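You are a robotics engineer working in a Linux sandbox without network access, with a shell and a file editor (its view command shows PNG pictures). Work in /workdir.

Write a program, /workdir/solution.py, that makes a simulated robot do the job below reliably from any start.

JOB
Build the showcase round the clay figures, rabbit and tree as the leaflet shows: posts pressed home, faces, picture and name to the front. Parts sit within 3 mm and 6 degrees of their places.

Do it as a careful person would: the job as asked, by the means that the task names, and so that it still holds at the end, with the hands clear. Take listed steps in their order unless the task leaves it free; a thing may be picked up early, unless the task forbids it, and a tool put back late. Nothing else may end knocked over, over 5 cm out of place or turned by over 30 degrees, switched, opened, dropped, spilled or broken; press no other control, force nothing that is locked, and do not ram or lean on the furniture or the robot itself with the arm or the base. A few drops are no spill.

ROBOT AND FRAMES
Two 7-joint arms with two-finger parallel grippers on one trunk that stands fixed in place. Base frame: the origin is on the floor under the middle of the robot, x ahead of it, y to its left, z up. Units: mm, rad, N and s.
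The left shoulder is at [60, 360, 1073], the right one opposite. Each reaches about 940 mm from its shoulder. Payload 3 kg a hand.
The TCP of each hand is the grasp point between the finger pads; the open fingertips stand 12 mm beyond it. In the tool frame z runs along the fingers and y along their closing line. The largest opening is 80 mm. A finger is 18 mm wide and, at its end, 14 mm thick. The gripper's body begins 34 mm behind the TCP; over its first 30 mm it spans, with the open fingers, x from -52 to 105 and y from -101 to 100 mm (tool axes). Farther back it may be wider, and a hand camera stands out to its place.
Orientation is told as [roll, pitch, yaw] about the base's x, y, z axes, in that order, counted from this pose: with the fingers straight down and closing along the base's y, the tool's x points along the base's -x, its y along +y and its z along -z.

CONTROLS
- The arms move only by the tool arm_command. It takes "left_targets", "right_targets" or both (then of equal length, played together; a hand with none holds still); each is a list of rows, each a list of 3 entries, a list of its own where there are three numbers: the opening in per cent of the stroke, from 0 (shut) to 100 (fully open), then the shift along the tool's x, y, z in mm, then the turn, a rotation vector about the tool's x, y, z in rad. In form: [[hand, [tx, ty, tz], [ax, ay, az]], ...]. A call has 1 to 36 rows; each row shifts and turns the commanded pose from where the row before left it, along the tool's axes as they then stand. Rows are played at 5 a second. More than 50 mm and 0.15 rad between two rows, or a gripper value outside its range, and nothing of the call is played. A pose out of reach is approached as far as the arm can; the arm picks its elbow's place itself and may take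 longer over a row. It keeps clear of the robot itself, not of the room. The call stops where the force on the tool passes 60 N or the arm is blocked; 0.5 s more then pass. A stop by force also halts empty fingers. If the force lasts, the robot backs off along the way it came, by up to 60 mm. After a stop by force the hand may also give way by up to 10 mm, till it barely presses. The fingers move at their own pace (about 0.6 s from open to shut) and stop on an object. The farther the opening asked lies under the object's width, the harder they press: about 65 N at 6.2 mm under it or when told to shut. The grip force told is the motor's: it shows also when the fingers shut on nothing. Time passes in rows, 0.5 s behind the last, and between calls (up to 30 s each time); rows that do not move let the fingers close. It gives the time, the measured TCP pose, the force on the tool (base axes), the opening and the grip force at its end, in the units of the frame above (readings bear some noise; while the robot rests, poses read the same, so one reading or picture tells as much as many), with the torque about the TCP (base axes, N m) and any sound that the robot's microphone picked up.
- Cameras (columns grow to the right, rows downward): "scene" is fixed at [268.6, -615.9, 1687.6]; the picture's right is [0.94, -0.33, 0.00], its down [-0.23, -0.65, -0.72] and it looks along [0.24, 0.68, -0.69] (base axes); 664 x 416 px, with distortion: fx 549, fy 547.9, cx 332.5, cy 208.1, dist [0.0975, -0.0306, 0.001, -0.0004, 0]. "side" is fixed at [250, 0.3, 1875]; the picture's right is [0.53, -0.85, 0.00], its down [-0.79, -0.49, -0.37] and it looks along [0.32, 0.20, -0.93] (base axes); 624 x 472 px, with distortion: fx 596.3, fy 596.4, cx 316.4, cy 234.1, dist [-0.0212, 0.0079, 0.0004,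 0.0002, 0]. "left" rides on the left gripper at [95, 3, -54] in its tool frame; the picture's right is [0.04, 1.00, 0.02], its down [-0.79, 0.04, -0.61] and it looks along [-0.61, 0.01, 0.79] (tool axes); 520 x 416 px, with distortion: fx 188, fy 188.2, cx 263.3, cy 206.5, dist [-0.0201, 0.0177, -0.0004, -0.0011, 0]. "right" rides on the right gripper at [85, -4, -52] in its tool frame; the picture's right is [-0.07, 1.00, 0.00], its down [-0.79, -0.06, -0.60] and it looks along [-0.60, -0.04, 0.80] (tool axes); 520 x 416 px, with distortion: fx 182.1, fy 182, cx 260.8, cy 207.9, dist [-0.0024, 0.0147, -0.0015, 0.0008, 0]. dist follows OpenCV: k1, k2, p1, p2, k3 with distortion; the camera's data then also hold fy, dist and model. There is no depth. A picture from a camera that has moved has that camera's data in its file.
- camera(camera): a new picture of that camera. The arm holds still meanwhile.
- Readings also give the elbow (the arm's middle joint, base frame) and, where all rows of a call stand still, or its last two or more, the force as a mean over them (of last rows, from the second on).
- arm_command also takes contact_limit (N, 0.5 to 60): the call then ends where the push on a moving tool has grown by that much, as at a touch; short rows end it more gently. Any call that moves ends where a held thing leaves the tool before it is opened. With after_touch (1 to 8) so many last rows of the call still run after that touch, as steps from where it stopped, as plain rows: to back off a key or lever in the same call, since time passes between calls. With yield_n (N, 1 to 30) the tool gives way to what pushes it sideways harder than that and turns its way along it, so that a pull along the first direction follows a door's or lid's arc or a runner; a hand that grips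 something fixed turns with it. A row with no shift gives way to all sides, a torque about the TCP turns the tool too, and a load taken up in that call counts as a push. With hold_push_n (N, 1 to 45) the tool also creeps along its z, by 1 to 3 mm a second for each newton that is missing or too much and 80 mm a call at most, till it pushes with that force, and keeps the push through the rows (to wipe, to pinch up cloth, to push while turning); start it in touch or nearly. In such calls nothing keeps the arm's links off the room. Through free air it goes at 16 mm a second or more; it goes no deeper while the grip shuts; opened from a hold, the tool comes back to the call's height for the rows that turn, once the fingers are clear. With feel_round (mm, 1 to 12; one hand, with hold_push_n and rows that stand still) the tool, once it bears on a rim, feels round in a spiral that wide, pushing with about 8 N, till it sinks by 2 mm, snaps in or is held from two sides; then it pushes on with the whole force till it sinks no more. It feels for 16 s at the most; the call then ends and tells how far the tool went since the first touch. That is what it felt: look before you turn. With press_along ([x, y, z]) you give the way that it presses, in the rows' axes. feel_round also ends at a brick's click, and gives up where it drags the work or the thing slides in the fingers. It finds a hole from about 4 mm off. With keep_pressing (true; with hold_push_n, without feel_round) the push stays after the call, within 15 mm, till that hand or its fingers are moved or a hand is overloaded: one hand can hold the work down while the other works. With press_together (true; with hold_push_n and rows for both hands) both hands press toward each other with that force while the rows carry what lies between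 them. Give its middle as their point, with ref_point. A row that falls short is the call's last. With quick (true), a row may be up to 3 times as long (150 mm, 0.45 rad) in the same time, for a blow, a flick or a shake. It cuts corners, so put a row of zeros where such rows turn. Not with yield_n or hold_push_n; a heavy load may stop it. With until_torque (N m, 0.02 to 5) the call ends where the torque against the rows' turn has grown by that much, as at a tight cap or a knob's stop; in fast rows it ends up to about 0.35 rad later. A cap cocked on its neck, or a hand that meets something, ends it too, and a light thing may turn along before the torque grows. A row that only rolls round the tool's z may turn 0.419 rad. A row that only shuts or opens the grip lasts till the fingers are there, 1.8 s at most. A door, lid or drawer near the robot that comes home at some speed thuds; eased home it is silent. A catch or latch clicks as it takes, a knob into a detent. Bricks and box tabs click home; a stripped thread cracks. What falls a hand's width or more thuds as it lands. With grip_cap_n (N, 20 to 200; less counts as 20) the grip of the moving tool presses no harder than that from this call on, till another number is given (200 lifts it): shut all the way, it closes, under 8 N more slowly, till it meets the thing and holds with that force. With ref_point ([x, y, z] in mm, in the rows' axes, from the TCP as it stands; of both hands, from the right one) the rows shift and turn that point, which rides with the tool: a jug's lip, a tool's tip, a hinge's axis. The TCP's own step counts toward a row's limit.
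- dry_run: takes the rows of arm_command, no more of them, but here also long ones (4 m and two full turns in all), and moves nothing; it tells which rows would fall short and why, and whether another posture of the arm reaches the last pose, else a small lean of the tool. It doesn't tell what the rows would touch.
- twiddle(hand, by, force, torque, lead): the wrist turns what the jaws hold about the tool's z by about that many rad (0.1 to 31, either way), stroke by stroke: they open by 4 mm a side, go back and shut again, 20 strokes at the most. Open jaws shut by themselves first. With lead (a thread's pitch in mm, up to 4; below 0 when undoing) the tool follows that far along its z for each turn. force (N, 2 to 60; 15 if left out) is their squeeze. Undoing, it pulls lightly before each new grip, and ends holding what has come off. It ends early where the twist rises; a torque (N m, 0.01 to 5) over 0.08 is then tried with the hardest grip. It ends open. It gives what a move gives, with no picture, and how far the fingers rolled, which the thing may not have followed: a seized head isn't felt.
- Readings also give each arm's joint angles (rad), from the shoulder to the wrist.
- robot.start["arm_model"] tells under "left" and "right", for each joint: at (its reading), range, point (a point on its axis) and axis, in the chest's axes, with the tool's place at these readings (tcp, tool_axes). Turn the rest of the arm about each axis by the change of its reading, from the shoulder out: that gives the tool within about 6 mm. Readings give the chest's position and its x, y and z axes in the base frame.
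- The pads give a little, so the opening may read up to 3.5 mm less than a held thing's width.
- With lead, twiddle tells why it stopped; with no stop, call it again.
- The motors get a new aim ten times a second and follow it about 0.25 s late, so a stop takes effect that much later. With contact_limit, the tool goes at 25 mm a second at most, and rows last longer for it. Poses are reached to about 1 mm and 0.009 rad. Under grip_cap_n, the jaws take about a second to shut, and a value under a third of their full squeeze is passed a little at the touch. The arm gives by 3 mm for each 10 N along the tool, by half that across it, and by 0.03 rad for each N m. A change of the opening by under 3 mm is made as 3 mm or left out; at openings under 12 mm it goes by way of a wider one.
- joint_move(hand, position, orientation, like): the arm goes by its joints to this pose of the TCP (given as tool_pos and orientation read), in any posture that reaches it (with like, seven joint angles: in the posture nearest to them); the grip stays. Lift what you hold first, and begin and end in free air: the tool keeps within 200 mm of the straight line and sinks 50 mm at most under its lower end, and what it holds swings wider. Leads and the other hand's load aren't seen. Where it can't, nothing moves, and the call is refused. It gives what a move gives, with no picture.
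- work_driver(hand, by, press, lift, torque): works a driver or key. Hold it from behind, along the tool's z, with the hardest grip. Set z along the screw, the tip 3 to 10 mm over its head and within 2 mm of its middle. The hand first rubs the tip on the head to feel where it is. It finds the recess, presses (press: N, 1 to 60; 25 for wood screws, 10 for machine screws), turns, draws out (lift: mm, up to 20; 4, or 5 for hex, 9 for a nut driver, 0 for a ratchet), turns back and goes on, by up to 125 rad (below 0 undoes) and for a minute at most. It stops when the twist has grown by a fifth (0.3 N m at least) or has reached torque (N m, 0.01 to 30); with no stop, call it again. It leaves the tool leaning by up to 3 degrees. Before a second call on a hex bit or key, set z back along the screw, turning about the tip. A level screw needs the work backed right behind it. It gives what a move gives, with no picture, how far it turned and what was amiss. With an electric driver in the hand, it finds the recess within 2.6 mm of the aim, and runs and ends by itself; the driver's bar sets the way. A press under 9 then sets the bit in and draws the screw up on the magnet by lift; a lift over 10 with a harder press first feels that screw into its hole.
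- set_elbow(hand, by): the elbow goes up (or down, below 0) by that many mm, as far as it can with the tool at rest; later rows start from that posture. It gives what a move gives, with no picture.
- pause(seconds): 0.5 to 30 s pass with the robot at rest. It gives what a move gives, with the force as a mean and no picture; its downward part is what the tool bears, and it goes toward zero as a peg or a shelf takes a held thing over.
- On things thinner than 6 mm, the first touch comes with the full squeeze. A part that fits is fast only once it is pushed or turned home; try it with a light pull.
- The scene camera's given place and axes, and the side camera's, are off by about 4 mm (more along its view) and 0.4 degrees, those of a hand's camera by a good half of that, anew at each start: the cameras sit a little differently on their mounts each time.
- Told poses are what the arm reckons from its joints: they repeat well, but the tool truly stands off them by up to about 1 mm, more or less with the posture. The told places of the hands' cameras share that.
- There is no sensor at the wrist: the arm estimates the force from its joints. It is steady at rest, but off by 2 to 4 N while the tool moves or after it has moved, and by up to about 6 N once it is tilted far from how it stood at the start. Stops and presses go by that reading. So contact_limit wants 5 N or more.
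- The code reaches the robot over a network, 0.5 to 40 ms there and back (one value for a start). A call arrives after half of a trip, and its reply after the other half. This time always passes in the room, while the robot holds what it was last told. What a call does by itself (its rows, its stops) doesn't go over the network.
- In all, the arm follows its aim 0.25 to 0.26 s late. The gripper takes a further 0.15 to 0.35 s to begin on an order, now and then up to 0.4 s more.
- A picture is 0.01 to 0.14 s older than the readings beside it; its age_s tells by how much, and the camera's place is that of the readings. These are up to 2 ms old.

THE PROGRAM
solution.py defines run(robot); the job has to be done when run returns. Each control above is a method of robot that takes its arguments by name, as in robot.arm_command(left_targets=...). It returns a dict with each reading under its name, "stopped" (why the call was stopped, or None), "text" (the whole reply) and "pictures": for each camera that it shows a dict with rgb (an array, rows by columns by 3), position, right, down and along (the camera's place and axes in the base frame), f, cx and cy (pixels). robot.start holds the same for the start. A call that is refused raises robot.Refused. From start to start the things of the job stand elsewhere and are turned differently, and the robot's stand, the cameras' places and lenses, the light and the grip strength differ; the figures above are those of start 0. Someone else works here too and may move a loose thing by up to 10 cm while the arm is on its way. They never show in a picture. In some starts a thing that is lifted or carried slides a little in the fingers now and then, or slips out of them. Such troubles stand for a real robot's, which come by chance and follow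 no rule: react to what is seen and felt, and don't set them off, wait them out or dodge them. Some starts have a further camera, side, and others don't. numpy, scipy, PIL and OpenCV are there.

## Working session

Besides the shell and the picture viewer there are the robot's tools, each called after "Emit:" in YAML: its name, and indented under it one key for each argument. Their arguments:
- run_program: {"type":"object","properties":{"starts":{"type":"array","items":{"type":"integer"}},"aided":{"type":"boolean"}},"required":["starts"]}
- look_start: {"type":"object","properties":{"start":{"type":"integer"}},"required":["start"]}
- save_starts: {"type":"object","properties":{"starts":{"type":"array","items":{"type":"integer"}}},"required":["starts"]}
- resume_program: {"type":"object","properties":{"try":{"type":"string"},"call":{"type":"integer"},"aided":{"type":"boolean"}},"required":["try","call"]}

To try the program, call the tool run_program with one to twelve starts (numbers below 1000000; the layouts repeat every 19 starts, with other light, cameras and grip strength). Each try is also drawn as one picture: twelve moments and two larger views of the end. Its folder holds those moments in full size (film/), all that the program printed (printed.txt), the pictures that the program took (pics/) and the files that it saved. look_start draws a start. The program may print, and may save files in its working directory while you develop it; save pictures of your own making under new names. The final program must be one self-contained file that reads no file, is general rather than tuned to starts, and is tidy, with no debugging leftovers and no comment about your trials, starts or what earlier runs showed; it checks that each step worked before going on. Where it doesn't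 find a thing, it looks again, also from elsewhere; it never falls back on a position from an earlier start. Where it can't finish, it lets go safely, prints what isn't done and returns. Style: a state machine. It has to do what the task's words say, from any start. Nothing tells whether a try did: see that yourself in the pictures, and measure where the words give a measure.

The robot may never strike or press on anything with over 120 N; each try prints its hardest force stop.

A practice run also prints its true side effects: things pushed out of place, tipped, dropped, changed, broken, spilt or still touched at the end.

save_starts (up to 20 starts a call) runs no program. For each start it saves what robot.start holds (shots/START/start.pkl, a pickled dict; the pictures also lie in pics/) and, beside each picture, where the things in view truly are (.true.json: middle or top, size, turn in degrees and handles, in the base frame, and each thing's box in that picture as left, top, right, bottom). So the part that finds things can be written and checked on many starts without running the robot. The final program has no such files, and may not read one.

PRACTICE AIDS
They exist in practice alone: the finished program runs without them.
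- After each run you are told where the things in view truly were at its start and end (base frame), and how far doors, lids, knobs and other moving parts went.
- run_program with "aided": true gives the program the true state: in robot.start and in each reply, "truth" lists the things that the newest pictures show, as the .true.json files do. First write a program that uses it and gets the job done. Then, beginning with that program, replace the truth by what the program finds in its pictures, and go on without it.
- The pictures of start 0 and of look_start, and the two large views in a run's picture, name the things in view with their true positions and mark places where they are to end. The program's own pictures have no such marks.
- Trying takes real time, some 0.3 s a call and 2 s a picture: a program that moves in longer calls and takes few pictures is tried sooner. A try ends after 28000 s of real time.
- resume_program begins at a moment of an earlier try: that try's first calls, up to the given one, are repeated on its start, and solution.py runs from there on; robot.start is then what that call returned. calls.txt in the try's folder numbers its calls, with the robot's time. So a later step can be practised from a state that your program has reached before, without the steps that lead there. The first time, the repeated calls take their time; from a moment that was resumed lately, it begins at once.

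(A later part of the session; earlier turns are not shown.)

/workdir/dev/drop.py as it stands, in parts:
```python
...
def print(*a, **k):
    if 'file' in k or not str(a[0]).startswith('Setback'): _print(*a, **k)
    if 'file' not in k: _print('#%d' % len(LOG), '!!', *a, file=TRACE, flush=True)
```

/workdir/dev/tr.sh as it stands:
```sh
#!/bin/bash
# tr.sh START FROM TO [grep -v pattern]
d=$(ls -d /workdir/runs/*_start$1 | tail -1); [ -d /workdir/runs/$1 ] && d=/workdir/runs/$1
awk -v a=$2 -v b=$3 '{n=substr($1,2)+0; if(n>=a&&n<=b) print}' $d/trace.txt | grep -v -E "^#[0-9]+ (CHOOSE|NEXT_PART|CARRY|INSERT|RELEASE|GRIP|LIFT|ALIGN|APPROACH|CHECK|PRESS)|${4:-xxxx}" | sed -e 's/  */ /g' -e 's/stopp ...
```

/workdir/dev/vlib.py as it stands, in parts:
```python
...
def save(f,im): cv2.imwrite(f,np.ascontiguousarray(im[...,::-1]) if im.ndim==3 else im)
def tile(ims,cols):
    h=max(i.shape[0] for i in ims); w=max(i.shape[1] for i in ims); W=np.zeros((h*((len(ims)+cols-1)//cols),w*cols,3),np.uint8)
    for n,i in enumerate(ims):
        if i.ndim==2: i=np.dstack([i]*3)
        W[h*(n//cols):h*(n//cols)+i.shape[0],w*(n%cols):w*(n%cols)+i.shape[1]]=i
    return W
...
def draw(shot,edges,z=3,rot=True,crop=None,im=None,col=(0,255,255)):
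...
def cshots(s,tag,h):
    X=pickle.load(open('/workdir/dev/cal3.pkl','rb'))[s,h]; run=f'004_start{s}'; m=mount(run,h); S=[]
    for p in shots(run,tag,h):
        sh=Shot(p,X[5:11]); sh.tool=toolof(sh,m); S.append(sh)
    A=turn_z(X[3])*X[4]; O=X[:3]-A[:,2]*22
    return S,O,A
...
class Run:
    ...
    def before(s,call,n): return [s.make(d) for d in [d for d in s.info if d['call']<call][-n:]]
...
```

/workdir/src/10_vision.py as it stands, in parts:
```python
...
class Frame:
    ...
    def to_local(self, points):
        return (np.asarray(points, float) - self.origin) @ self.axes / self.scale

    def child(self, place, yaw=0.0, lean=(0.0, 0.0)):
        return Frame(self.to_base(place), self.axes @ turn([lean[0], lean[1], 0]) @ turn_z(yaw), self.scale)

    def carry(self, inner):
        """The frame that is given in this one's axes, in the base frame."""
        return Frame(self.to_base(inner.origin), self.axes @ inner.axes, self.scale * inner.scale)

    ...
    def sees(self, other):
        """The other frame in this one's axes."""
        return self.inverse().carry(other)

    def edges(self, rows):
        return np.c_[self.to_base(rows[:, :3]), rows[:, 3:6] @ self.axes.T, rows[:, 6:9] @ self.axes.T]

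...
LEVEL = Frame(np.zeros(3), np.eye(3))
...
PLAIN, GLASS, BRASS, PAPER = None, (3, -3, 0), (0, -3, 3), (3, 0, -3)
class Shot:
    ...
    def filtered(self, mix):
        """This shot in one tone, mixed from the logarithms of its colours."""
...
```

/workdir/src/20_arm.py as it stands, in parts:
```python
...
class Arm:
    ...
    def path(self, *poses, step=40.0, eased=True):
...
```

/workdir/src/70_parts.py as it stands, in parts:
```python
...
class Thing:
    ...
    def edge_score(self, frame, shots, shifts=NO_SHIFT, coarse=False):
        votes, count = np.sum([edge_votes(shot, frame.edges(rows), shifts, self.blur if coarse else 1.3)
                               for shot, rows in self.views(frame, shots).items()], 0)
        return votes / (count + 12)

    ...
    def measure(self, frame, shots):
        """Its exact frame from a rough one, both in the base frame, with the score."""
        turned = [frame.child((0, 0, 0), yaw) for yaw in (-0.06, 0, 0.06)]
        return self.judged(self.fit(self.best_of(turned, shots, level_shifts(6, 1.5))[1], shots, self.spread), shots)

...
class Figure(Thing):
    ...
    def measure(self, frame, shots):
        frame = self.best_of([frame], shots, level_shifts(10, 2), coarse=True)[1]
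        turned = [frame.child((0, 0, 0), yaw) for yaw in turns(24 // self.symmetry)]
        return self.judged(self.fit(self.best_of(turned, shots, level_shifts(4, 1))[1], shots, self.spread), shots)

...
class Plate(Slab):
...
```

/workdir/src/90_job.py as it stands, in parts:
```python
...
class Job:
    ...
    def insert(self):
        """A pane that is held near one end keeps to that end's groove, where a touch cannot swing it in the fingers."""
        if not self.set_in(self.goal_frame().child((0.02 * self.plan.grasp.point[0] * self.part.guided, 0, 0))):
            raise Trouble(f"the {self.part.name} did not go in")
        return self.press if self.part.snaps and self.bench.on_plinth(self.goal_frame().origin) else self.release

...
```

Emit:
run_program:
  starts: [429,430,422,424,426,434,435,436,423,420]
  aided: true

```text
start 429: the program ran to its end; ended at 1190 s after 619 calls; force stops 0; side effects: none; picture: runs/024_start429/film.png
truly, at the start (base frame, mm): pink clay figure middle [829.0, 0.0, 786.0], turned 97.0 degrees; purple clay figure middle [719.0, 171.0, 786.0], turned 73.0 degrees; green clay tree middle [674.0, 76.0, 788.0], turned 172.0 degrees; white clay rabbit middle [700.0, 129.0, 772.0], turned -112.0 degrees; painted blue backdrop middle [835.0, 101.0, 797.0], turned -102.0 degrees; wide clear pane middle [877.0, 92.0, 797.0], turned -102.0 degrees; narrow clear pane middle [789.0, 111.0, 797.0], turned -102.0 degrees; narrow clear pane middle [751.0, 119.0, 797.0], turned -102.0 degrees; showcase lid middle [635.0, -245.0, 769.0], turned 86.0 degrees; gold name plate middle [739.0, -270.0, 763.0], turned 78.0 degrees; grooved corner post middle [809.0, -216.0, 808.0], turned 78.0 degrees; grooved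 corner post middle [800.0, -259.0, 808.0], turned 78.0 degrees; grooved corner post middle [791.0, -302.0, 808.0], turned 78.0 degrees; grooved corner post middle [781.0, -345.0, 808.0], turned 78.0 degrees; oblong showcase plinth middle [710.0, -63.0, 758.0], turned -102.0 degrees; apple doll arm middle [909.0, 323.0, 757.0], turned -102.0 degrees
truly, at the end (base frame, mm): pink clay figure middle [726.0, -28.0, 802.0], turned -102.0 degrees; purple clay figure middle [717.0, -67.0, 802.0], turned -103.0 degrees; green clay tree middle [736.0, -114.0, 804.0], turned 177.0 degrees; white clay rabbit middle [694.0, -105.0, 788.0], turned -102.0 degrees; painted blue backdrop middle [771.0, -78.0, 816.0], turned -103.0 degrees; wide clear pane middle [920.0, 80.0, 755.0], turned -103.0 degrees; narrow clear pane middle [709.0, -139.0, 816.0], turned -13.0 degrees; narrow clear pane middle [739.0, 1.0, 816.0], turned -12.0 degrees; showcase lid middle [636.0, -246.0, 769.0], turned 85.0 degrees; gold name plate middle [768.0, -264.0, 750.0], turned 77.0 degrees; grooved corner post middle [662.0, -128.0, 816.0], turned 78.0 degrees; grooved corner post middle [693.0, 12.0, 816.0], turned 78.0 degrees; grooved corner post middle [755.0, -149.0, 816.0], turned 77.0 degrees; grooved corner post middle [786.0, -9.0, 816.0], turned 78.0 degrees; teal t-shirt middle [778.0, -584.0, 758.0], its own corners (two of the hem, then the upper outer ends) [[724.0, -596.0, 739.0], [783.0, -579.0, 738.0], [797.0, -651.0, 737.0], [759.0, -462.0, 738.0]], the middle of its top edge [830.0, -559.0, 738.0], 22% lying open; folded teal t-shirt middle [667.0, -831.0, 767.0], turned -101.0 degrees
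Setback: the wide pane did not go in
Setback: the wide pane was not found
Setback: the wide pane was not found
Setback: the wide pane was not found
Setback: the wide pane was not found
Setback: the wide pane was not found
Not done: wide pane, lid, name plate
cpu 84 calls 619 shots 188

start 430: the program ran to its end; ended at 1319 s after 660 calls; force stops 0; side effects: none; picture: runs/024_start430/film.png
truly, at the start (base frame, mm): pink clay figure middle [821.0, -93.0, 793.0], turned -5.0 degrees; purple clay figure middle [691.0, 47.0, 793.0], turned 172.0 degrees; green clay tree middle [676.0, -13.0, 796.0], turned 155.0 degrees; white clay rabbit middle [672.0, 94.0, 779.0], turned -109.0 degrees; painted blue backdrop middle [821.0, 24.0, 805.0], turned -100.0 degrees; wide clear pane middle [864.0, 17.0, 805.0], turned -100.0 degrees; narrow clear pane middle [779.0, 32.0, 805.0], turned -100.0 degrees; narrow clear pane middle [737.0, 40.0, 805.0], turned -100.0 degrees; showcase lid middle [625.0, -344.0, 777.0], turned -80.0 degrees; gold name plate middle [736.0, -347.0, 771.0], turned 80.0 degrees; grooved corner post middle [804.0, -292.0, 816.0], turned -102.0 degrees; grooved corner post middle [797.0, -335.0, 816.0], turned 80.0 degrees; grooved corner post middle [789.0, -378.0, 816.0], turned 80.0 degrees; grooved corner post middle [781.0, -421.0, 816.0], turned 80.0 degrees; oblong showcase plinth middle [701.0, -142.0, 766.0], turned -100.0 degrees; showcase work board middle [728.0, -152.0, 758.0], turned -100.0 degrees
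truly, at the end (base frame, mm): pink clay figure middle [710.0, -98.0, 810.0], turned -101.0 degrees; purple clay figure middle [703.0, -138.0, 810.0], turned -100.0 degrees; green clay tree middle [724.0, -184.0, 812.0], turned 153.0 degrees; white clay rabbit middle [681.0, -176.0, 796.0], turned -101.0 degrees; painted blue backdrop middle [757.0, -147.0, 823.0], turned -100.0 degrees; wide clear pane middle [893.0, 18.0, 768.0], turned -104.0 degrees; narrow clear pane middle [697.0, -209.0, 823.0], turned -10.0 degrees; narrow clear pane middle [723.0, -69.0, 823.0], turned -10.0 degrees; showcase lid middle [626.0, -342.0, 777.0], turned -80.0 degrees; gold name plate middle [737.0, -346.0, 771.0], turned 79.0 degrees; grooved corner post middle [744.0, -218.0, 823.0], turned -101.0 degrees; grooved corner post middle [676.0, -60.0, 823.0], turned 80.0 degrees; grooved corner post middle [650.0, -201.0, 823.0], turned 80.0 degrees; grooved corner post middle [769.0, -77.0, 823.0], turned 170.0 degrees; teal t-shirt middle [784.0, -661.0, 766.0], its own corners (two of the hem, then the upper outer ends) [[731.0, -675.0, 747.0], [789.0, -656.0, 746.0], [805.0, -728.0, 745.0], [762.0, -540.0, 746.0]], the middle of its top edge [835.0, -635.0, 746.0], 22% lying open; folded teal t-shirt middle [681.0, -911.0, 775.0], turned -99.0 degrees
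Setback: the post slipped out of the fingers
Setback: the wide pane did not go in
Setback: the wide pane was not found
Setback: the wide pane was not found
Setback: the wide pane was not found
Setback: the wide pane was not found
Setback: the wide pane was not found
Not done: wide pane, lid, name plate
cpu 139 calls 660 shots 201

start 422: the program ran to its end; ended at 1155 s after 543 calls; force stops 0; side effects: none; picture: runs/024_start422/film.png
truly, at the start (base frame, mm): pink clay figure middle [831.0, 207.0, 792.0], turned 39.0 degrees; purple clay figure middle [651.0, 342.0, 792.0], turned -155.0 degrees; green clay tree middle [617.0, 249.0, 794.0], turned 174.0 degrees; white clay rabbit middle [622.0, 294.0, 778.0], turned 76.0 degrees; painted blue backdrop middle [775.0, 308.0, 803.0], turned -88.0 degrees; wide clear pane middle [817.0, 309.0, 803.0], turned -88.0 degrees; narrow clear pane middle [733.0, 306.0, 803.0], turned -88.0 degrees; narrow clear pane middle [691.0, 305.0, 803.0], turned -88.0 degrees; showcase lid middle [655.0, -87.0, 775.0], turned -66.0 degrees; gold name plate middle [769.0, -67.0, 769.0], turned 92.0 degrees; grooved corner post middle [824.0, 0.0, 813.0], turned 92.0 degrees; grooved corner post middle [825.0, -43.0, 813.0], turned 92.0 degrees; grooved corner post middle [826.0, -86.0, 813.0], turned -91.0 degrees; grooved corner post middle [827.0, -129.0, 813.0], turned 92.0 degrees; oblong showcase plinth middle [694.0, 123.0, 765.0], turned -88.0 degrees; showcase work board middle [722.0, 119.0, 756.0], turned -88.0 degrees
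truly, at the end (base frame, mm): pink clay figure middle [694.0, 162.0, 807.0], turned -91.0 degrees; purple clay figure middle [695.0, 124.0, 807.0], turned -89.0 degrees; green clay tree middle [724.0, 84.0, 810.0], turned -153.0 degrees; white clay rabbit middle [682.0, 82.0, 794.0], turned -89.0 degrees; painted blue backdrop middle [749.0, 124.0, 821.0], turned -89.0 degrees; wide clear pane middle [655.0, 123.0, 821.0], turned -89.0 degrees; narrow clear pane middle [701.0, 194.0, 821.0], turned 1.0 degrees; narrow clear pane middle [703.0, 53.0, 821.0], turned 1.0 degrees; showcase lid middle [703.0, 124.0, 880.0], turned 91.0 degrees; gold name plate middle [769.0, -67.0, 769.0], turned 92.0 degrees; grooved corner post middle [657.0, 53.0, 821.0], turned -179.0 degrees; grooved corner post middle [654.0, 193.0, 821.0], turned 91.0 degrees; grooved corner post middle [750.0, 54.0, 821.0], turned -90.0 degrees; grooved corner post middle [748.0, 195.0, 821.0], turned 90.0 degrees; apple doll arm middle [797.0, 550.0, 764.0], turned -88.0 degrees; pink doll bodice middle [808.0, 624.0, 768.0], turned -88.0 degrees
Setback: the name plate was not found
Setback: the name plate was not found
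Setback: the name plate was not found
Setback: the name plate was not found
Setback: the name plate was not found
Not done: name plate
cpu 170 calls 543 shots 168

start 424: the program ran to its end; ended at 1006 s after 511 calls; force stops 0; side effects: none; picture: runs/024_start424/film.png
truly, at the start (base frame, mm): pink clay figure middle [607.0, 228.0, 795.0], turned 159.0 degrees; purple clay figure middle [632.0, 160.0, 795.0], turned 11.0 degrees; green clay tree middle [620.0, 105.0, 797.0], turned 169.0 degrees; white clay rabbit middle [835.0, 67.0, 780.0], turned 36.0 degrees; painted blue backdrop middle [823.0, 172.0, 807.0], turned -91.0 degrees; wide clear pane middle [777.0, 173.0, 807.0], turned -91.0 degrees; narrow clear pane middle [731.0, 174.0, 807.0], turned -91.0 degrees; narrow clear pane middle [686.0, 175.0, 807.0], turned -91.0 degrees; showcase lid middle [638.0, -245.0, 777.0], turned -113.0 degrees; gold name plate middle [749.0, -234.0, 771.0], turned 89.0 degrees; grooved corner post middle [812.0, -164.0, 818.0], turned 89.0 degrees; grooved corner post middle [811.0, -211.0, 818.0], turned 5.0 degrees; grooved corner post middle [810.0, -257.0, 818.0], turned 89.0 degrees; grooved corner post middle [809.0, -304.0, 818.0], turned 89.0 degrees; oblong showcase plinth middle [678.0, -23.0, 766.0], turned -91.0 degrees; showcase work board middle [709.0, -29.0, 756.0], turned -91.0 degrees
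truly, at the end (base frame, mm): pink clay figure middle [684.0, 18.0, 812.0], turned -91.0 degrees; purple clay figure middle [684.0, -23.0, 812.0], turned -92.0 degrees; green clay tree middle [712.0, -69.0, 814.0], turned -128.0 degrees; white clay rabbit middle [667.0, -67.0, 797.0], turned -95.0 degrees; painted blue backdrop middle [742.0, -26.0, 827.0], turned -92.0 degrees; wide clear pane middle [640.0, -23.0, 827.0], turned -92.0 degrees; narrow clear pane middle [693.0, 52.0, 827.0], turned -2.0 degrees; narrow clear pane middle [688.0, -100.0, 827.0], turned -1.0 degrees; showcase lid middle [691.0, -23.0, 891.0], turned -92.0 degrees; gold name plate middle [618.0, -22.0, 783.0], turned -92.0 degrees; grooved corner post middle [638.0, -99.0, 827.0], turned 88.0 degrees; grooved corner post middle [642.0, 54.0, 827.0], turned -2.0 degrees; grooved corner post middle [740.0, -102.0, 827.0], turned 88.0 degrees; grooved corner post middle [744.0, 51.0, 827.0], turned 88.0 degrees; pink doll bodice middle [817.0, 465.0, 768.0], turned -91.0 degrees; teal t-shirt middle [843.0, -523.0, 764.0], its own corners (two of the hem, then the upper outer ends) [[792.0, -545.0, 745.0], [847.0, -517.0, 744.0], [874.0, -585.0, 743.0], [802.0, -407.0, 744.0]], the middle of its top edge [890.0, -489.0, 744.0], 22% lying open
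The showcase is built.
cpu 73 calls 511 shots 146

start 426: the program ran to its end; ended at 1044 s after 529 calls; force stops 0; side effects: none; picture: runs/024_start426/film.png
truly, at the start (base frame, mm): pink clay figure middle [491.0, 448.0, 792.0], turned -114.0 degrees; purple clay figure middle [519.0, 378.0, 792.0], turned -66.0 degrees; green clay tree middle [513.0, 324.0, 794.0], turned 41.0 degrees; white clay rabbit middle [709.0, 309.0, 778.0], turned 67.0 degrees; painted blue backdrop middle [705.0, 416.0, 804.0], turned -81.0 degrees; wide clear pane middle [662.0, 409.0, 804.0], turned -81.0 degrees; narrow clear pane middle [620.0, 403.0, 804.0], turned -81.0 degrees; narrow clear pane middle [575.0, 396.0, 804.0], turned -81.0 degrees; showcase lid middle [586.0, 3.0, 776.0], turned 115.0 degrees; gold name plate middle [704.0, 28.0, 769.0], turned 99.0 degrees; grooved corner post middle [750.0, 103.0, 814.0], turned 100.0 degrees; grooved corner post middle [757.0, 59.0, 814.0], turned 11.0 degrees; grooved corner post middle [764.0, 16.0, 814.0], turned 99.0 degrees; grooved corner post middle [770.0, -28.0, 814.0], turned 99.0 degrees; oblong showcase plinth middle [603.0, 211.0, 765.0], turned -81.0 degrees; showcase work board middle [632.0, 211.0, 756.0], turned -81.0 degrees
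truly, at the end (base frame, mm): pink clay figure middle [600.0, 252.0, 808.0], turned -82.0 degrees; purple clay figure middle [605.0, 213.0, 808.0], turned -81.0 degrees; green clay tree middle [641.0, 175.0, 810.0], turned 72.0 degrees; white clay rabbit middle [599.0, 169.0, 794.0], turned -81.0 degrees; painted blue backdrop middle [661.0, 221.0, 822.0], turned -81.0 degrees; wide clear pane middle [566.0, 206.0, 822.0], turned -81.0 degrees; narrow clear pane middle [624.0, 142.0, 822.0], turned 9.0 degrees; narrow clear pane middle [603.0, 284.0, 822.0], turned 9.0 degrees; showcase lid middle [614.0, 213.0, 883.0], turned -81.0 degrees; gold name plate middle [545.0, 203.0, 781.0], turned -82.0 degrees; grooved corner post middle [672.0, 149.0, 822.0], turned 99.0 degrees; grooved corner post middle [577.0, 135.0, 822.0], turned 9.0 degrees; grooved corner post middle [650.0, 291.0, 822.0], turned 99.0 degrees; grooved corner post middle [555.0, 277.0, 822.0], turned 99.0 degrees; apple doll arm middle [652.0, 641.0, 764.0], turned -81.0 degrees; red hat flower middle [734.0, 603.0, 760.0], turned -81.0 degrees
The showcase is built.
cpu 74 calls 529 shots 146

start 434: the program ran to its end; ended at 980 s after 501 calls; force stops 0; side effects: none; picture: runs/024_start434/film.png
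truly, at the start (base frame, mm): pink clay figure middle [549.0, 244.0, 802.0], turned -178.0 degrees; purple clay figure middle [752.0, 138.0, 802.0], turned -69.0 degrees; green clay tree middle [546.0, 192.0, 805.0], turned 47.0 degrees; white clay rabbit middle [554.0, 287.0, 787.0], turned 156.0 degrees; painted blue backdrop middle [755.0, 261.0, 815.0], turned -86.0 degrees; wide clear pane middle [709.0, 258.0, 815.0], turned -86.0 degrees; narrow clear pane middle [663.0, 255.0, 815.0], turned -86.0 degrees; narrow clear pane middle [617.0, 252.0, 815.0], turned -86.0 degrees; showcase lid middle [596.0, -157.0, 785.0], turned 95.0 degrees; gold name plate middle [702.0, -145.0, 775.0], turned 90.0 degrees; grooved corner post middle [776.0, -76.0, 826.0], turned 99.0 degrees; grooved corner post middle [779.0, -123.0, 826.0], turned -91.0 degrees; grooved corner post middle [782.0, -170.0, 826.0], turned 10.0 degrees; grooved corner post middle [786.0, -217.0, 826.0], turned 94.0 degrees; oblong showcase plinth middle [628.0, 52.0, 773.0], turned -86.0 degrees; showcase work board middle [659.0, 49.0, 764.0], turned -86.0 degrees
truly, at the end (base frame, mm): pink clay figure middle [625.0, 97.0, 820.0], turned -86.0 degrees; purple clay figure middle [628.0, 54.0, 820.0], turned -84.0 degrees; green clay tree middle [662.0, 11.0, 822.0], turned 112.0 degrees; white clay rabbit middle [615.0, 8.0, 804.0], turned -84.0 degrees; painted blue backdrop middle [687.0, 58.0, 834.0], turned -86.0 degrees; wide clear pane middle [585.0, 51.0, 834.0], turned -86.0 degrees; narrow clear pane middle [641.0, -23.0, 834.0], turned 4.0 degrees; narrow clear pane middle [631.0, 131.0, 834.0], turned 4.0 degrees; showcase lid middle [637.0, 54.0, 899.0], turned 94.0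 degrees; gold name plate middle [563.0, 50.0, 790.0], turned -87.0 degrees; grooved corner post middle [591.0, -26.0, 834.0], turned 94.0 degrees; grooved corner post middle [580.0, 127.0, 834.0], turned -86.0 degrees; grooved corner post middle [693.0, -19.0, 834.0], turned 4.0 degrees; grooved corner post middle [683.0, 134.0, 834.0], turned 94.0 degrees; pink doll bodice middle [724.0, 556.0, 774.0], turned -86.0 degrees; apple doll arm middle [716.0, 480.0, 770.0], turned -86.0 degrees
The showcase is built.
cpu 72 calls 501 shots 146

start 435: the program ran to its end; ended at 1004 s after 508 calls; force stops 0; side effects: none; picture: runs/024_start435/film.png
truly, at the start (base frame, mm): pink clay figure middle [678.0, 204.0, 784.0], turned -22.0 degrees; purple clay figure middle [474.0, 278.0, 784.0], turned -163.0 degrees; green clay tree middle [494.0, 232.0, 786.0], turned -89.0 degrees; white clay rabbit middle [504.0, 341.0, 769.0], turned 93.0 degrees; painted blue backdrop middle [682.0, 324.0, 796.0], turned -83.0 degrees; wide clear pane middle [637.0, 319.0, 796.0], turned -83.0 degrees; narrow clear pane middle [592.0, 314.0, 796.0], turned -83.0 degrees; narrow clear pane middle [548.0, 309.0, 796.0], turned -83.0 degrees; showcase lid middle [558.0, -116.0, 767.0], turned 114.0 degrees; gold name plate middle [680.0, -63.0, 757.0], turned 100.0 degrees; grooved corner post middle [717.0, -3.0, 807.0], turned 97.0 degrees; grooved corner post middle [723.0, -49.0, 807.0], turned -89.0 degrees; grooved corner post middle [728.0, -94.0, 807.0], turned 97.0 degrees; grooved corner post middle [733.0, -140.0, 807.0], turned 179.0 degrees; oblong showcase plinth middle [568.0, 115.0, 755.0], turned -83.0 degrees; showcase work board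 middle [598.0, 113.0, 746.0], turned -83.0 degrees
truly, at the end (base frame, mm): pink clay figure middle [567.0, 160.0, 801.0], turned -83.0 degrees; purple clay figure middle [572.0, 118.0, 801.0], turned -84.0 degrees; green clay tree middle [607.0, 78.0, 803.0], turned -31.0 degrees; white clay rabbit middle [562.0, 73.0, 786.0], turned -85.0 degrees; painted blue backdrop middle [629.0, 125.0, 815.0], turned -83.0 degrees; wide clear pane middle [530.0, 113.0, 815.0], turned -83.0 degrees; narrow clear pane middle [571.0, 193.0, 815.0], turned 7.0 degrees; narrow clear pane middle [588.0, 44.0, 815.0], turned 7.0 degrees; showcase lid middle [580.0, 119.0, 879.0], turned 97.0 degrees; gold name plate middle [509.0, 111.0, 772.0], turned -84.0 degrees; grooved corner post middle [522.0, 188.0, 815.0], turned 97.0 degrees; grooved corner post middle [638.0, 51.0, 815.0], turned -84.0 degrees; grooved corner post middle [621.0, 199.0, 815.0], turned -173.0 degrees; grooved corner post middle [539.0, 39.0, 815.0], turned -173.0 degrees; apple doll arm middle [634.0, 544.0, 753.0], turned -83.0 degrees; pink doll bodice middle [637.0, 621.0, 757.0], turned -83.0 degrees
The showcase is built.
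cpu 74 calls 508 shots 146

start 436: the program ran to its end; ended at 1047 s after 524 calls; force stops 0; side effects: none; picture: runs/024_start436/film.png
truly, at the start (base frame, mm): pink clay figure middle [515.0, 372.0, 795.0], turned -152.0 degrees; purple clay figure middle [487.0, 342.0, 795.0], turned -70.0 degrees; green clay tree middle [514.0, 273.0, 797.0], turned -48.0 degrees; white clay rabbit middle [705.0, 279.0, 781.0], turned -29.0 degrees; painted blue backdrop middle [648.0, 375.0, 807.0], turned -75.0 degrees; wide clear pane middle [690.0, 386.0, 807.0], turned -75.0 degrees; narrow clear pane middle [606.0, 364.0, 807.0], turned -75.0 degrees; narrow clear pane middle [564.0, 353.0, 807.0], turned -75.0 degrees; showcase lid middle [607.0, -44.0, 779.0], turned -114.0 degrees; gold name plate middle [729.0, -2.0, 772.0], turned 105.0 degrees; grooved corner post middle [768.0, 78.0, 818.0], turned 16.0 degrees; grooved corner post middle [779.0, 35.0, 818.0], turned 105.0 degrees; grooved corner post middle [791.0, -8.0, 818.0], turned 13.0 degrees; grooved corner post middle [802.0, -50.0, 818.0], turned 105.0 degrees; apple doll arm middle [614.0, 606.0, 766.0], turned -75.0 degrees; red hat flower middle [699.0, 578.0, 763.0], turned -75.0 degrees
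truly, at the end (base frame, mm): pink clay figure middle [602.0, 211.0, 812.0], turned -74.0 degrees; purple clay figure middle [612.0, 172.0, 812.0], turned -74.0 degrees; green clay tree middle [652.0, 138.0, 814.0], turned -19.0 degrees; white clay rabbit middle [610.0, 126.0, 797.0], turned -75.0 degrees; painted blue backdrop middle [667.0, 185.0, 825.0], turned -75.0 degrees; wide clear pane middle [574.0, 160.0, 825.0], turned -75.0 degrees; narrow clear pane middle [602.0, 243.0, 825.0], turned 15.0 degrees; narrow clear pane middle [639.0, 104.0, 825.0], turned 15.0 degrees; showcase lid middle [620.0, 174.0, 887.0], turned 105.0 degrees; gold name plate middle [553.0, 155.0, 784.0], turned -76.0 degrees; grooved corner post middle [685.0, 116.0, 825.0], turned 15.0 degrees; grooved corner post middle [555.0, 231.0, 825.0], turned 105.0 degrees; grooved corner post middle [648.0, 256.0, 825.0], turned -75.0 degrees; grooved corner post middle [592.0, 92.0, 825.0], turned -165.0 degrees; apple doll arm middle [614.0, 606.0, 766.0], turned -75.0 degrees; pink doll bodice middle [607.0, 682.0, 770.0], turned -75.0 degrees
The showcase is built.
cpu 74 calls 524 shots 146

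start 423: the program ran to its end; ended at 1008 s after 516 calls; force stops 0; side effects: none; picture: runs/024_start423/film.png
truly, at the start (base frame, mm): pink clay figure middle [567.0, 128.0, 786.0], turned 98.0 degrees; purple clay figure middle [578.0, 179.0, 786.0], turned 62.0 degrees; green clay tree middle [584.0, 51.0, 789.0], turned 36.0 degrees; white clay rabbit middle [769.0, -45.0, 771.0], turned 179.0 degrees; painted blue backdrop middle [781.0, 102.0, 799.0], turned -94.0 degrees; wide clear pane middle [735.0, 105.0, 799.0], turned -94.0 degrees; narrow clear pane middle [689.0, 108.0, 799.0], turned -94.0 degrees; narrow clear pane middle [643.0, 111.0, 799.0], turned -94.0 degrees; showcase lid middle [566.0, -312.0, 769.0], turned 72.0 degrees; gold name plate middle [690.0, -302.0, 762.0], turned 86.0 degrees; grooved corner post middle [756.0, -235.0, 810.0], turned 86.0 degrees; grooved corner post middle [753.0, -282.0, 810.0], turned 87.0 degrees; grooved corner post middle [750.0, -329.0, 810.0], turned 175.0 degrees; grooved corner post middle [747.0, -376.0, 810.0], turned 86.0 degrees; oblong showcase plinth middle [627.0, -88.0, 757.0], turned -94.0 degrees; showcase work board middle [657.0, -95.0, 748.0], turned -94.0 degrees
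truly, at the end (base frame, mm): pink clay figure middle [634.0, -45.0, 804.0], turned -94.0 degrees; purple clay figure middle [632.0, -87.0, 804.0], turned -94.0 degrees; green clay tree middle [659.0, -135.0, 806.0], turned 5.0 degrees; white clay rabbit middle [613.0, -130.0, 789.0], turned -93.0 degrees; painted blue backdrop middle [690.0, -92.0, 818.0], turned -94.0 degrees; wide clear pane middle [588.0, -84.0, 818.0], turned -94.0 degrees; narrow clear pane middle [634.0, -164.0, 818.0], turned -4.0 degrees; narrow clear pane middle [644.0, -12.0, 818.0], turned -4.0 degrees; showcase lid middle [640.0, -87.0, 884.0], turned 86.0 degrees; gold name plate middle [566.0, -83.0, 774.0], turned -95.0 degrees; grooved corner post middle [685.0, -168.0, 819.0], turned 86.0 degrees; grooved corner post middle [583.0, -161.0, 819.0], turned 86.0 degrees; grooved corner post middle [594.0, -8.0, 819.0], turned 176.0 degrees; grooved corner post middle [696.0, -15.0, 819.0], turned 86.0 degrees; teal t-shirt middle [772.0, -594.0, 755.0], its own corners (two of the hem, then the upper outer ends) [[720.0, -614.0, 737.0], [776.0, -588.0, 735.0], [800.0, -657.0, 735.0], [736.0, -476.0, 735.0]], the middle of its top edge [819.0, -562.0, 735.0], 22% lying open; blue doll boot middle [796.0, 629.0, 758.0], turned -82.0 degrees
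The showcase is built.
cpu 71 calls 516 shots 146

start 420: the program ran to its end; ended at 989 s after 511 calls; force stops 0; side effects: none; picture: runs/024_start420/film.png
truly, at the start (base frame, mm): pink clay figure middle [626.0, 174.0, 803.0], turned -98.0 degrees; purple clay figure middle [736.0, -48.0, 803.0], turned -7.0 degrees; green clay tree middle [570.0, 86.0, 805.0], turned -29.0 degrees; white clay rabbit middle [578.0, 140.0, 788.0], turned -27.0 degrees; painted blue backdrop middle [741.0, 109.0, 816.0], turned -102.0 degrees; wide clear pane middle [786.0, 100.0, 816.0], turned -102.0 degrees; narrow clear pane middle [696.0, 119.0, 816.0], turned -102.0 degrees; narrow clear pane middle [651.0, 128.0, 816.0], turned -102.0 degrees; showcase lid middle [511.0, -272.0, 785.0], turned 98.0 degrees; gold name plate middle [638.0, -289.0, 779.0], turned 78.0 degrees; grooved corner post middle [713.0, -232.0, 827.0], turned 79.0 degrees; grooved corner post middle [704.0, -278.0, 827.0], turned 85.0 degrees; grooved corner post middle [694.0, -324.0, 827.0], turned -94.0 degrees; grooved corner post middle [684.0, -371.0, 827.0], turned 78.0 degrees; apple doll arm middle [810.0, 322.0, 771.0], turned -102.0 degrees; oblong showcase plinth middle [606.0, -67.0, 774.0], turned -102.0 degrees
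truly, at the end (base frame, mm): pink clay figure middle [619.0, -24.0, 821.0], turned -102.0 degrees; purple clay figure middle [610.0, -66.0, 821.0], turned -101.0 degrees; green clay tree middle [631.0, -117.0, 823.0], turned -91.0 degrees; white clay rabbit middle [586.0, -108.0, 805.0], turned -102.0 degrees; painted blue backdrop middle [668.0, -80.0, 835.0], turned -102.0 degrees; wide clear pane middle [568.0, -58.0, 835.0], turned -102.0 degrees; narrow clear pane middle [601.0, -144.0, 835.0], turned -12.0 degrees; narrow clear pane middle [634.0, 7.0, 835.0], turned -12.0 degrees; showcase lid middle [618.0, -69.0, 901.0], turned 78.0 degrees; gold name plate middle [546.0, -53.0, 791.0], turned -102.0 degrees; grooved corner post middle [684.0, -4.0, 835.0], turned 78.0 degrees; grooved corner post middle [552.0, -133.0, 835.0], turned 78.0 degrees; grooved corner post middle [652.0, -155.0, 835.0], turned -102.0 degrees; grooved corner post middle [584.0, 18.0, 835.0], turned 78.0 degrees; teal t-shirt middle [677.0, -589.0, 772.0], its own corners (two of the hem, then the upper outer ends) [[624.0, -601.0, 753.0], [683.0, -584.0, 752.0], [697.0, -656.0, 751.0], [659.0, -467.0, 751.0]], the middle of its top edge [729.0, -564.0, 752.0], 22% lying open; folded teal t-shirt middle [567.0, -836.0, 781.0], turned -101.0 degrees
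The showcase is built.
cpu 76 calls 511 shots 146
```

```bash
cd /workdir; for s in 429 430; do n=$(grep -n "INSPECT wide pane" runs/024_start$s/trace.txt | head -1 | sed 's/.*#\([0-9]*\) .*/\1/'); echo "== $s from $n"; dev/tr.sh $s $n $((n+75)) | cut -c1-170; done
```

```text
== 429 from 413
#413 search wide pane s0.43 (-195.9 134.8 3.0) y-0.1 t4.9 cpu 1 | true (-196.6 139.7 2.2) y0 t5
#413 INSPECT wide pane t=825
#419 measure wide pane 3 s0.44 (-195.9 134.9 2.9) y0.4 t5.2 d0.1 blue -0.03 | true (-196.6 139.7 2.2) y0 t5
#420 plan left (np.float64(0.0), 0, 90) yaw -90 pitch 0.00 goal (-0.5 -39.9 22.0) y-0.1 t0.0 room [59.85 10.85] slack [27. 68.] twist [-0.67 -0.4 ]
#425 opening 8.1 of 3.0 force 23
#428 held wide pane s0.00 shift [0. 0. 0.] turn [0. 0. 0.] (-196.2 164.4 52.6) y0.2 t23.9 | LIES t24 err [-1.5 1.8 2.7]
#428 opening 2.3 of 3.0 force 24
#429 opening 2.3 of 3.0 force 24
#430 held wide pane s0.00 shift [0. 0. 0.] turn [0. 0. 0.] (-0.5 -40.9 150.1) y-0.0 t0.3 | true (0.9 -41.0 143.8) y0 t2
#430 measure plinth 1 s0.27 (0.7 -0.1 0.1) y1.2 t0.0 d1.2 | true (0.4 6.0 0.1) y-1 t0
#432 play 7.0 h99.15 [ 1.61 -40.67 216.14] F [1.1 0.1 0. ] g 2.3 
#433 play 7.0 h95.95 [ 1.19 -40.22 212.78] F [ 1.7 -0.3 0.5] g 2.3 stop 6 
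#434 play 7.0 h95.65 [ 1.7 -40.11 212.47] F [ 0.7 -0.9 1.5] g 2.3 stop 4 
#436 play 7.0 h96.15 [ 3.02 -40.26 212.99] F [ 0.4 -0.6 1.1] g 2.3 stop 5 
#437 play 7.0 h95.55 [ 2.92 -40.28 212.36] F [ 0.3 -0.4 0.5] g 2.3 stop 4 
#439 play 7.0 h95.85 [ 1.49 -39.62 212.68] F [0.1 0.9 2. ] g 2.5 stop 5 
#440 play 7.0 h95.65 [ 1.38 -39.11 212.47] F [0. 0.3 1.5] g 2.5 stop 4 
#442 play 7.0 h95.35 [ 0.16 -40.44 212.16] F [1.4 1. 1.9] g 2.3 stop 5 
#443 play 7.0 h94.95 [ -0.13 -40.08 211.74] F [0.8 0. 2. ] g 2.3 stop 4 
#445 play 7.0 h94.85 [ 1.58 -41.53 211.63] F [2. 0.3 1.8] g 2.3 stop 6 
#446 play 7.0 h94.95 [ 1.48 -40.59 211.74] F [2.6 0.2 2.7] g 2.3 stop 4 
#448 play 7.0 h94.95 [ 3.98 -39.73 211.73] F [1.2 0.7 2.5] g 2.3 stop 5 
#449 play 7.0 h94.65 [ 3.98 -39.73 211.42] F [1.8 0.5 2.5] g 2.3 stop 4 
#451 play 7.0 h94.65 [ 3.18 -38.51 211.42] F [1.9 0.7 2.6] g 2.5 stop 4 
#452 play 7.0 h94.45 [ 3.14 -38.3 211.21] F [2.1 0.4 2. ] g 2.5 stop 4 
#454 play 7.0 h94.05 [ 0.71 -37.97 210.79] F [0.9 1.1 1.5] g 2.5 stop 5 
#455 play 7.0 h94.05 [ 0.74 -37.64 210.79] F [-0.3 2.6 1.8] g 2.5 stop 3 
#457 play 7.0 h93.95 [ -0.42 -38.21 210.69] F [2.3 0.8 2.4] g 2.5 stop 5 
#458 play 7.0 h93.75 [ -0.74 -37.74 210.48] F [2.3 1.3 2.2] g 2.5 stop 4 
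#460 play 7.0 h93.55 [ -0.74 -39.24 210.27] F [3. 0.3 3. ] g 2.3 stop 5 
#461 play 7.0 h93.25 [ -0.99 -39.08 209.95] F [ 2.2 -0.2 2.3] g 2.3 stop 4 
#463 play 7.0 h93.25 [ 0.01 -41.23 209.95] F [2.4 1.3 2. ] g 2.3 stop 5 
#464 play 7.0 h92.75 [ -0.3 -41.29 209.43] F [2.1 1.8 1.8] g 2.3 stop 4 
#466 play 7.0 h93.15 [ 1.88 -42.43 209.85] F [1.7 1. 1. ] g 2.3 stop 5 
#467 play 7.0 h92.85 [ 1.83 -42.23 209.53] F [2.8 1.3 1.9] g 2.3 stop 4 
#469 play 7.0 h92.75 [ 3.47 -41.34 209.43] F [ 2.3 -0.6 1.2] g 2.3 stop 5 
#470 play 7.0 h92.85 [ 3.51 -41.55 209.53] F [ 3.1 -0.7 0.9] g 2.3 stop 4 
#470 !! Setback: the wide pane did not go in
#470 RECOVER 
#474 play 7.0 h-33.05 [-195.76 131.31 77.52] F [ 6.3 -0.7 5. ] g 2.3 
#478 REVIEW 
#482 measure plinth 2 s0.62 (2.3 6.1 -0.0) y-0.3 t0.0 d6.2 | true (1.5 6.3 0.1) y0 t0
#482 SCAN 
#486 measure wide pane 2 s0.00 (-200.4 131.7 3.1) y-3.0 t5.9 d5.3 blue 0.16 | LIES t68 err [-43.1 16.1 42.3]
#486 search wide pane s0.21 (-356.0 20.8 -12.0) y0.7 t3.5 cpu 1 | LIES t68 err [-117.2 183.7 28. ]
== 430 from 425
#425 search wide pane s0.44 (-195.3 135.7 2.9) y-0.1 t4.4 cpu 1 | true (-195.7 139.3 2.1) y0 t5
#425 INSPECT wide pane t=888
#431 measure wide pane 3 s0.43 (-195.2 135.0 2.8) y0.1 t4.8 d0.6 blue 0.04 | true (-195.7 139.3 2.1) y0 t5
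#432 plan left (np.float64(0.0), 0, 90) yaw -90 pitch 0.30 goal (-1.7 -37.5 22.0) y-0.0 t0.0 room [74.27 10.19] slack [19. 51.] twist [-0.62 -0.28]
#437 opening 8.4 of 3.0 force 26
#440 held wide pane s0.00 shift [0. 0. 0.] turn [0. 0. 0.] (-195.6 165.3 51.2) y0.4 t24.2 | LIES t25 err [-1.5 -3.1 2.2]
#440 opening 2.2 of 3.0 force 46
#441 opening 2.2 of 3.0 force 46
#442 held wide pane s0.00 shift [0. 0. 0.] turn [0. 0. 0.] (-1.9 -37.4 149.8) y-0.2 t0.3 | true (-4.9 -37.3 142.0) y0 t4
#442 measure plinth 1 s0.53 (-2.8 3.8 0.2) y-0.9 t0.0 d1.7 | true (-3.9 3.5 0.0) y-1 t0
#444 play 7.0 h101.04 [ -4.26 -35.78 220. ] F [-0.7 0.3 1.4] g 2.2 stop 6 
#446 play 7.0 h100.54 [ -4.11 -35.43 219.48] F [-1.1 0.8 3.7] g 2.2 stop 4 
#447 play 7.0 h100.74 [ -4.26 -35.78 219.69] F [-0.1 1.6 4.8] g 2.2 stop 4 
#449 play 7.0 h100.84 [ -2.88 -35.74 219.79] F [1.1 1.8 2. ] g 2.2 stop 6 
#450 play 7.0 h100.54 [ -2.68 -36.23 219.48] F [1.4 0.9 3.3] g 2.2 stop 4 
#452 play 7.0 h100.74 [ -3.41 -35.19 219.69] F [0.9 2. 1.5] g 2.2 stop 5 
#453 play 7.0 h100.84 [ -3.17 -34.19 219.79] F [-1.5 -0.1 2.5] g 2.2 stop 4 
#455 play 7.0 h100.84 [ -4.9 -35.79 219.79] F [0.4 1.2 3.7] g 2.2 stop 5 
#456 play 7.0 h100.74 [ -4.83 -36.2 219.69] F [0. 0.3 1.8] g 2.2 stop 4 
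#458 play 7.0 h100.14 [ -3.4 -37.01 219.06] F [0.4 0.1 2. ] g 2.2 stop 5 
#459 play 7.0 h99.84 [ -3.48 -37.13 218.74] F [ 0.3 -1.4 1.8] g 2.2 stop 4 
#461 play 7.0 h92.94 [ -0.53 -35.73 211.49] F [-0.2 0.4 2.8] g 2.2 stop 8 
#462 play 7.0 h92.74 [ -0.51 -35.84 211.28] F [-0.4 -0.7 2.5] g 2.2 stop 4 
#464 play 7.0 h92.94 [ -1.38 -34.61 211.49] F [-2.4 0.4 0.2] g 2.2 stop 5 
#465 play 7.0 h92.74 [ -1.33 -34.28 211.28] F [-1.7 0.9 0.8] g 2.2 stop 4 
#467 play 7.0 h93.54 [ -3.23 -33.24 212.12] F [-0.9 -0.2 2.3] g 2.2 stop 5 
#468 play 7.0 h93.34 [ -3.03 -33.2 211.91] F [-1.1 0.1 2.7] g 2.2 stop 4 
#470 play 7.0 h93.44 [ -4.96 -34.3 212.01] F [-0.4 -0.5 1.6] g 2.2 stop 5 
#471 play 7.0 h93.34 [ -4.96 -34.3 211.91] F [-1.4 0.4 3. ] g 2.2 stop 4 
#473 play 7.0 h92.84 [ -5.8 -36.17 211.38] F [0.8 1.3 1.1] g 2.2 stop 5 
#474 play 7.0 h92.84 [ -5.75 -35.84 211.38] F [1.2 1.7 1.5] g 2.2 stop 4 
#476 play 7.0 h92.84 [ -6.2 -38.06 211.38] F [1.1 0.5 1.1] g 2.2 stop 5 
#477 play 7.0 h92.84 [ -6.13 -37.83 211.38] F [0.8 0.6 1.1] g 2.2 stop 4 
#479 play 7.0 h93.54 [ -3.31 -39.24 212.12] F [1.5 1.3 2. ] g 2.2 stop 4 
#480 play 7.0 h93.44 [ -3.26 -38.91 212.01] F [1.1 1.8 2.3] g 2.2 stop 4 
#482 play 7.0 h93.14 [ -1.64 -37.86 211.7 ] F [1.8 2.3 2.5] g 2.2 stop 5 
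#483 play 7.0 h93.14 [ -1.62 -37.96 211.7 ] F [1.2 0.9 2.6] g 2.2 stop 4 
#483 !! Setback: the wide pane did not go in
#483 RECOVER 
#487 play 7.0 h-34.06 [-194.61 128.37 77.95] F [ 2. -0.8 5.1] g 2.2 
#491 REVIEW 
#495 measure plinth 2 s0.59 (-5.4 -1.6 -0.1) y0.1 t0.0 d5.7 | true (-6.1 -2.2 0.0) y0 t0
#495 SCAN 
#499 measure wide pane 2 s0.09 (-202.9 145.8 2.7) y-3.2 t1.7 d12.5 blue 0.15 | LIES t68 err [-19.3 3.5 37.1]
#499 search wide pane s0.28 (-81.3 -92.3 0.0) y-0.5 t5.1 cpu 1 | LIES t68 err [-260.2 -69.9 34.4]
```

```bash
cd /workdir && grep -n "name plate" runs/024_start422/trace.txt | sed -e 's/  */ /g' | cut -c1-170 | head -24
```

```text
357:#453 search name plate s0.46 (205.8 72.9 0.8) y0.2 t0.1 cpu 6 | true (205.5 75.0 3.0) y-180 t0
358:#453 INSPECT name plate t=898
359:#459 measure name plate 3 s0.39 (204.2 75.7 -1.9) y-178.9 t0.0 d3.9 front 0.00 | true (205.5 75.0 3.0) y-180 t0
360:#459 search name plate s0.31 (203.8 77.9 0.8) y-0.6 t0.2 cpu 0 | true (205.5 75.0 3.0) y-180 t0
361:#459 !! Setback: the name plate was not found
366:#470 search name plate s0.46 (21.9 -91.8 -1.1) y-0.1 t0.2 cpu 21 | true (205.5 75.0 3.0) y-180 t0
367:#470 INSPECT name plate t=934
368:#478 fallen name plate 4 s0.26 (20.1 -93.8 3.9) y-0.3 t0.9 d5.3 front -0.05 | true (205.5 75.0 3.0) y-180 t0
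369:#478 search name plate s0.26 (20.1 -94.1 3.8) y-0.3 t0.1 cpu 1 | true (205.5 75.0 3.0) y-180 t0
370:#478 !! Setback: the name plate was not found
375:#489 search name plate s0.46 (205.9 72.2 1.8) y0.1 t0.0 cpu 21 | true (205.5 75.0 3.0) y-180 t0
376:#489 INSPECT name plate t=988
377:#497 fallen name plate 4 s0.34 (204.5 75.2 -0.2) y179.6 t3.9 d3.7 front 0.17 | true (205.5 75.0 3.0) y-180 t0
378:#497 search name plate s0.37 (206.8 76.6 4.1) y0.2 t0.2 cpu 1 | true (205.5 75.0 3.0) y-180 t0
379:#497 !! Setback: the name plate was not found
384:#508 search name plate s0.46 (7.4 -91.9 -0.7) y-0.6 t0.2 cpu 21 | true (205.5 75.0 3.0) y-180 t0
385:#508 INSPECT name plate t=1043
386:#516 fallen name plate 4 s0.25 (-1.5 -93.7 3.6) y-0.5 t1.0 d9.4 front -0.07 | true (205.5 75.0 3.0) y-180 t0
387:#516 search name plate s0.23 (19.5 -98.2 1.8) y-0.1 t108.8 cpu 1 | true (205.5 75.0 3.0) y-180 t0
388:#516 !! Setback: the name plate was not found
393:#527 search name plate s0.43 (51.9 -91.9 -1.3) y-0.2 t0.2 cpu 23 | true (205.5 75.0 3.0) y-180 t0
394:#527 INSPECT name plate t=1098
395:#535 fallen name plate 4 s0.31 (51.6 -93.1 -9.6) y-0.1 t15.8 d7.8 front -0.10 | true (205.5 75.0 3.0) y-180 t0
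396:#535 search name plate s0.19 (73.6 -87.3 0.5) y19.0 t0.0 cpu 2 | true (205.5 75.0 3.0) y-180 t0
```

```bash
cd /workdir; cat > /tmp/t.py <<'EOF'
import sys; sys.path.insert(0,'/workdir/dev')
from vlib import *
R=Run(422); S=R.before(459,3); p=Plate('name plate')
B=S[0].board; T=B.carry(LEVEL.child((205.5,75,3),np.pi))
ims=[]
for sh in S:
    rows=T.edges(p.edges(T.to_local(sh.place))[BRASS]); f=sh.filtered(BRASS)
    ims.append(draw(sh,rows,z=5,crop=14))
    print(p.edge_score(T,[sh]), f.rgb.shape, f.rgb.min(), f.rgb.max())
for sh in S:
    rows=T.edges(p.edges(T.to_local(sh.place))[BRASS]); f=copy.copy(sh.filtered(BRASS)); a=f.rgb if f.rgb.ndim==3 else f.rgb[...,None]
    f.rgb=np.repeat(a[...,:1],3,2); f.rgb=(f.rgb-np.median(f.rgb))*2+128
    ims.append(draw(f,rows,z=5,crop=14))
save('v/a.png',tile(ims,3))
print(p.measure(T,S)[0], B.sees(p.measure(T,S)[1]).origin)
EOF
python /tmp/t.py; sed -n 1,257p src/10_vision.py | grep -n -A14 -E "^(PLAIN|BRASS|GLASS)|def filtered|def edge_votes" | head -90
```

```text
[0.15] (416, 520, 1) 14.979026 244.6691
[0.11] (416, 520, 1) 26.591736 168.3581
[0.37] (416, 520, 1) 25.794102 181.97678
0.36489737699626446 [206.22  76.48   4.24]
68:PLAIN, GLASS, BRASS, PAPER = None, (3, -3, 0), (0, -3, 3), (3, 0, -3)
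69-
70-
71-class Shot:
72-    """A picture with its camera. fix corrects the told place and axes, in the camera's axes."""
73-
74-    def __init__(self, picture, fix=None):
75-        self.rgb = np.asarray(picture["rgb"], np.float32)
76-        u, _, vt = np.linalg.svd([picture["right"], picture["down"], picture["along"]])
77-        self.told_axes = u @ vt
78-        self.told_place = np.array(picture["position"], float)
79-        self.focal = np.array([picture["f"], picture.get("fy", picture["f"])], float)
80-        self.centre = np.array([picture["cx"], picture["cy"]], float)
81-        self.dist = np.array(picture.get("dist", np.zeros(5)), float)
82-        self.free = np.ones(self.rgb.shape[:2], np.uint8)
--
97:    def filtered(self, mix):
98-        """This shot in one tone, mixed from the logarithms of its colours."""
99-        if mix is None:
100-            return self
101-        if mix not in self.maps:
102-            tone = np.log(cv2.GaussianBlur(self.rgb, (0, 0), 0.6) + 20) @ np.array(mix, np.float32)
103-            other = self.maps[mix] = copy.copy(self)
104-            other.rgb, other.maps = 100 * np.exp(np.clip(tone - np.median(tone), -2, 1))[..., None], {}
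105-        return self.maps[mix]
106-
107-    def light(self, blur):
108-        if blur not in self.maps:
109-            self.maps[blur] = np.log(cv2.GaussianBlur(self.rgb, (0, 0), blur) + 20).reshape(self.rgb.shape)
110-        return self.maps[blur]
111-
--
193:def edge_votes(shot, edges, shifts, width):
194-    """How clearly the edges show at each shift, summed over them, and how many of them are in view."""
195-    _, _, across, sign = in_picture(shot, edges)
196-    pixels, light = shot.project(edges[:, :3] + shifts[:, None]), shot.light(0.55 * width)
197-    step = shot.sample(pixels - width * across, light) - shot.sample(pixels + width * across, light)
198-    step = np.where(sign == 0, np.sqrt(np.mean(step ** 2, 2)), sign * step.mean(2))
199-    seen = shot.shows(pixels)
200-    return np.sum(step / (np.abs(step) + 0.12) * seen, 1), seen.sum(1)
201-
202-
203-def find_edges(shot, edges, reach):
204-    """Looks across each model edge for the picture's edge: normals, places and whether one was found."""
205-    at, along, across, sign = in_picture(shot, edges)
206-    steps = np.arange(-reach - 1.5, reach + 1.6, 0.5)
207-    spots = at[:, None, None] + steps[:, None, None] * across[:, None, None]
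```

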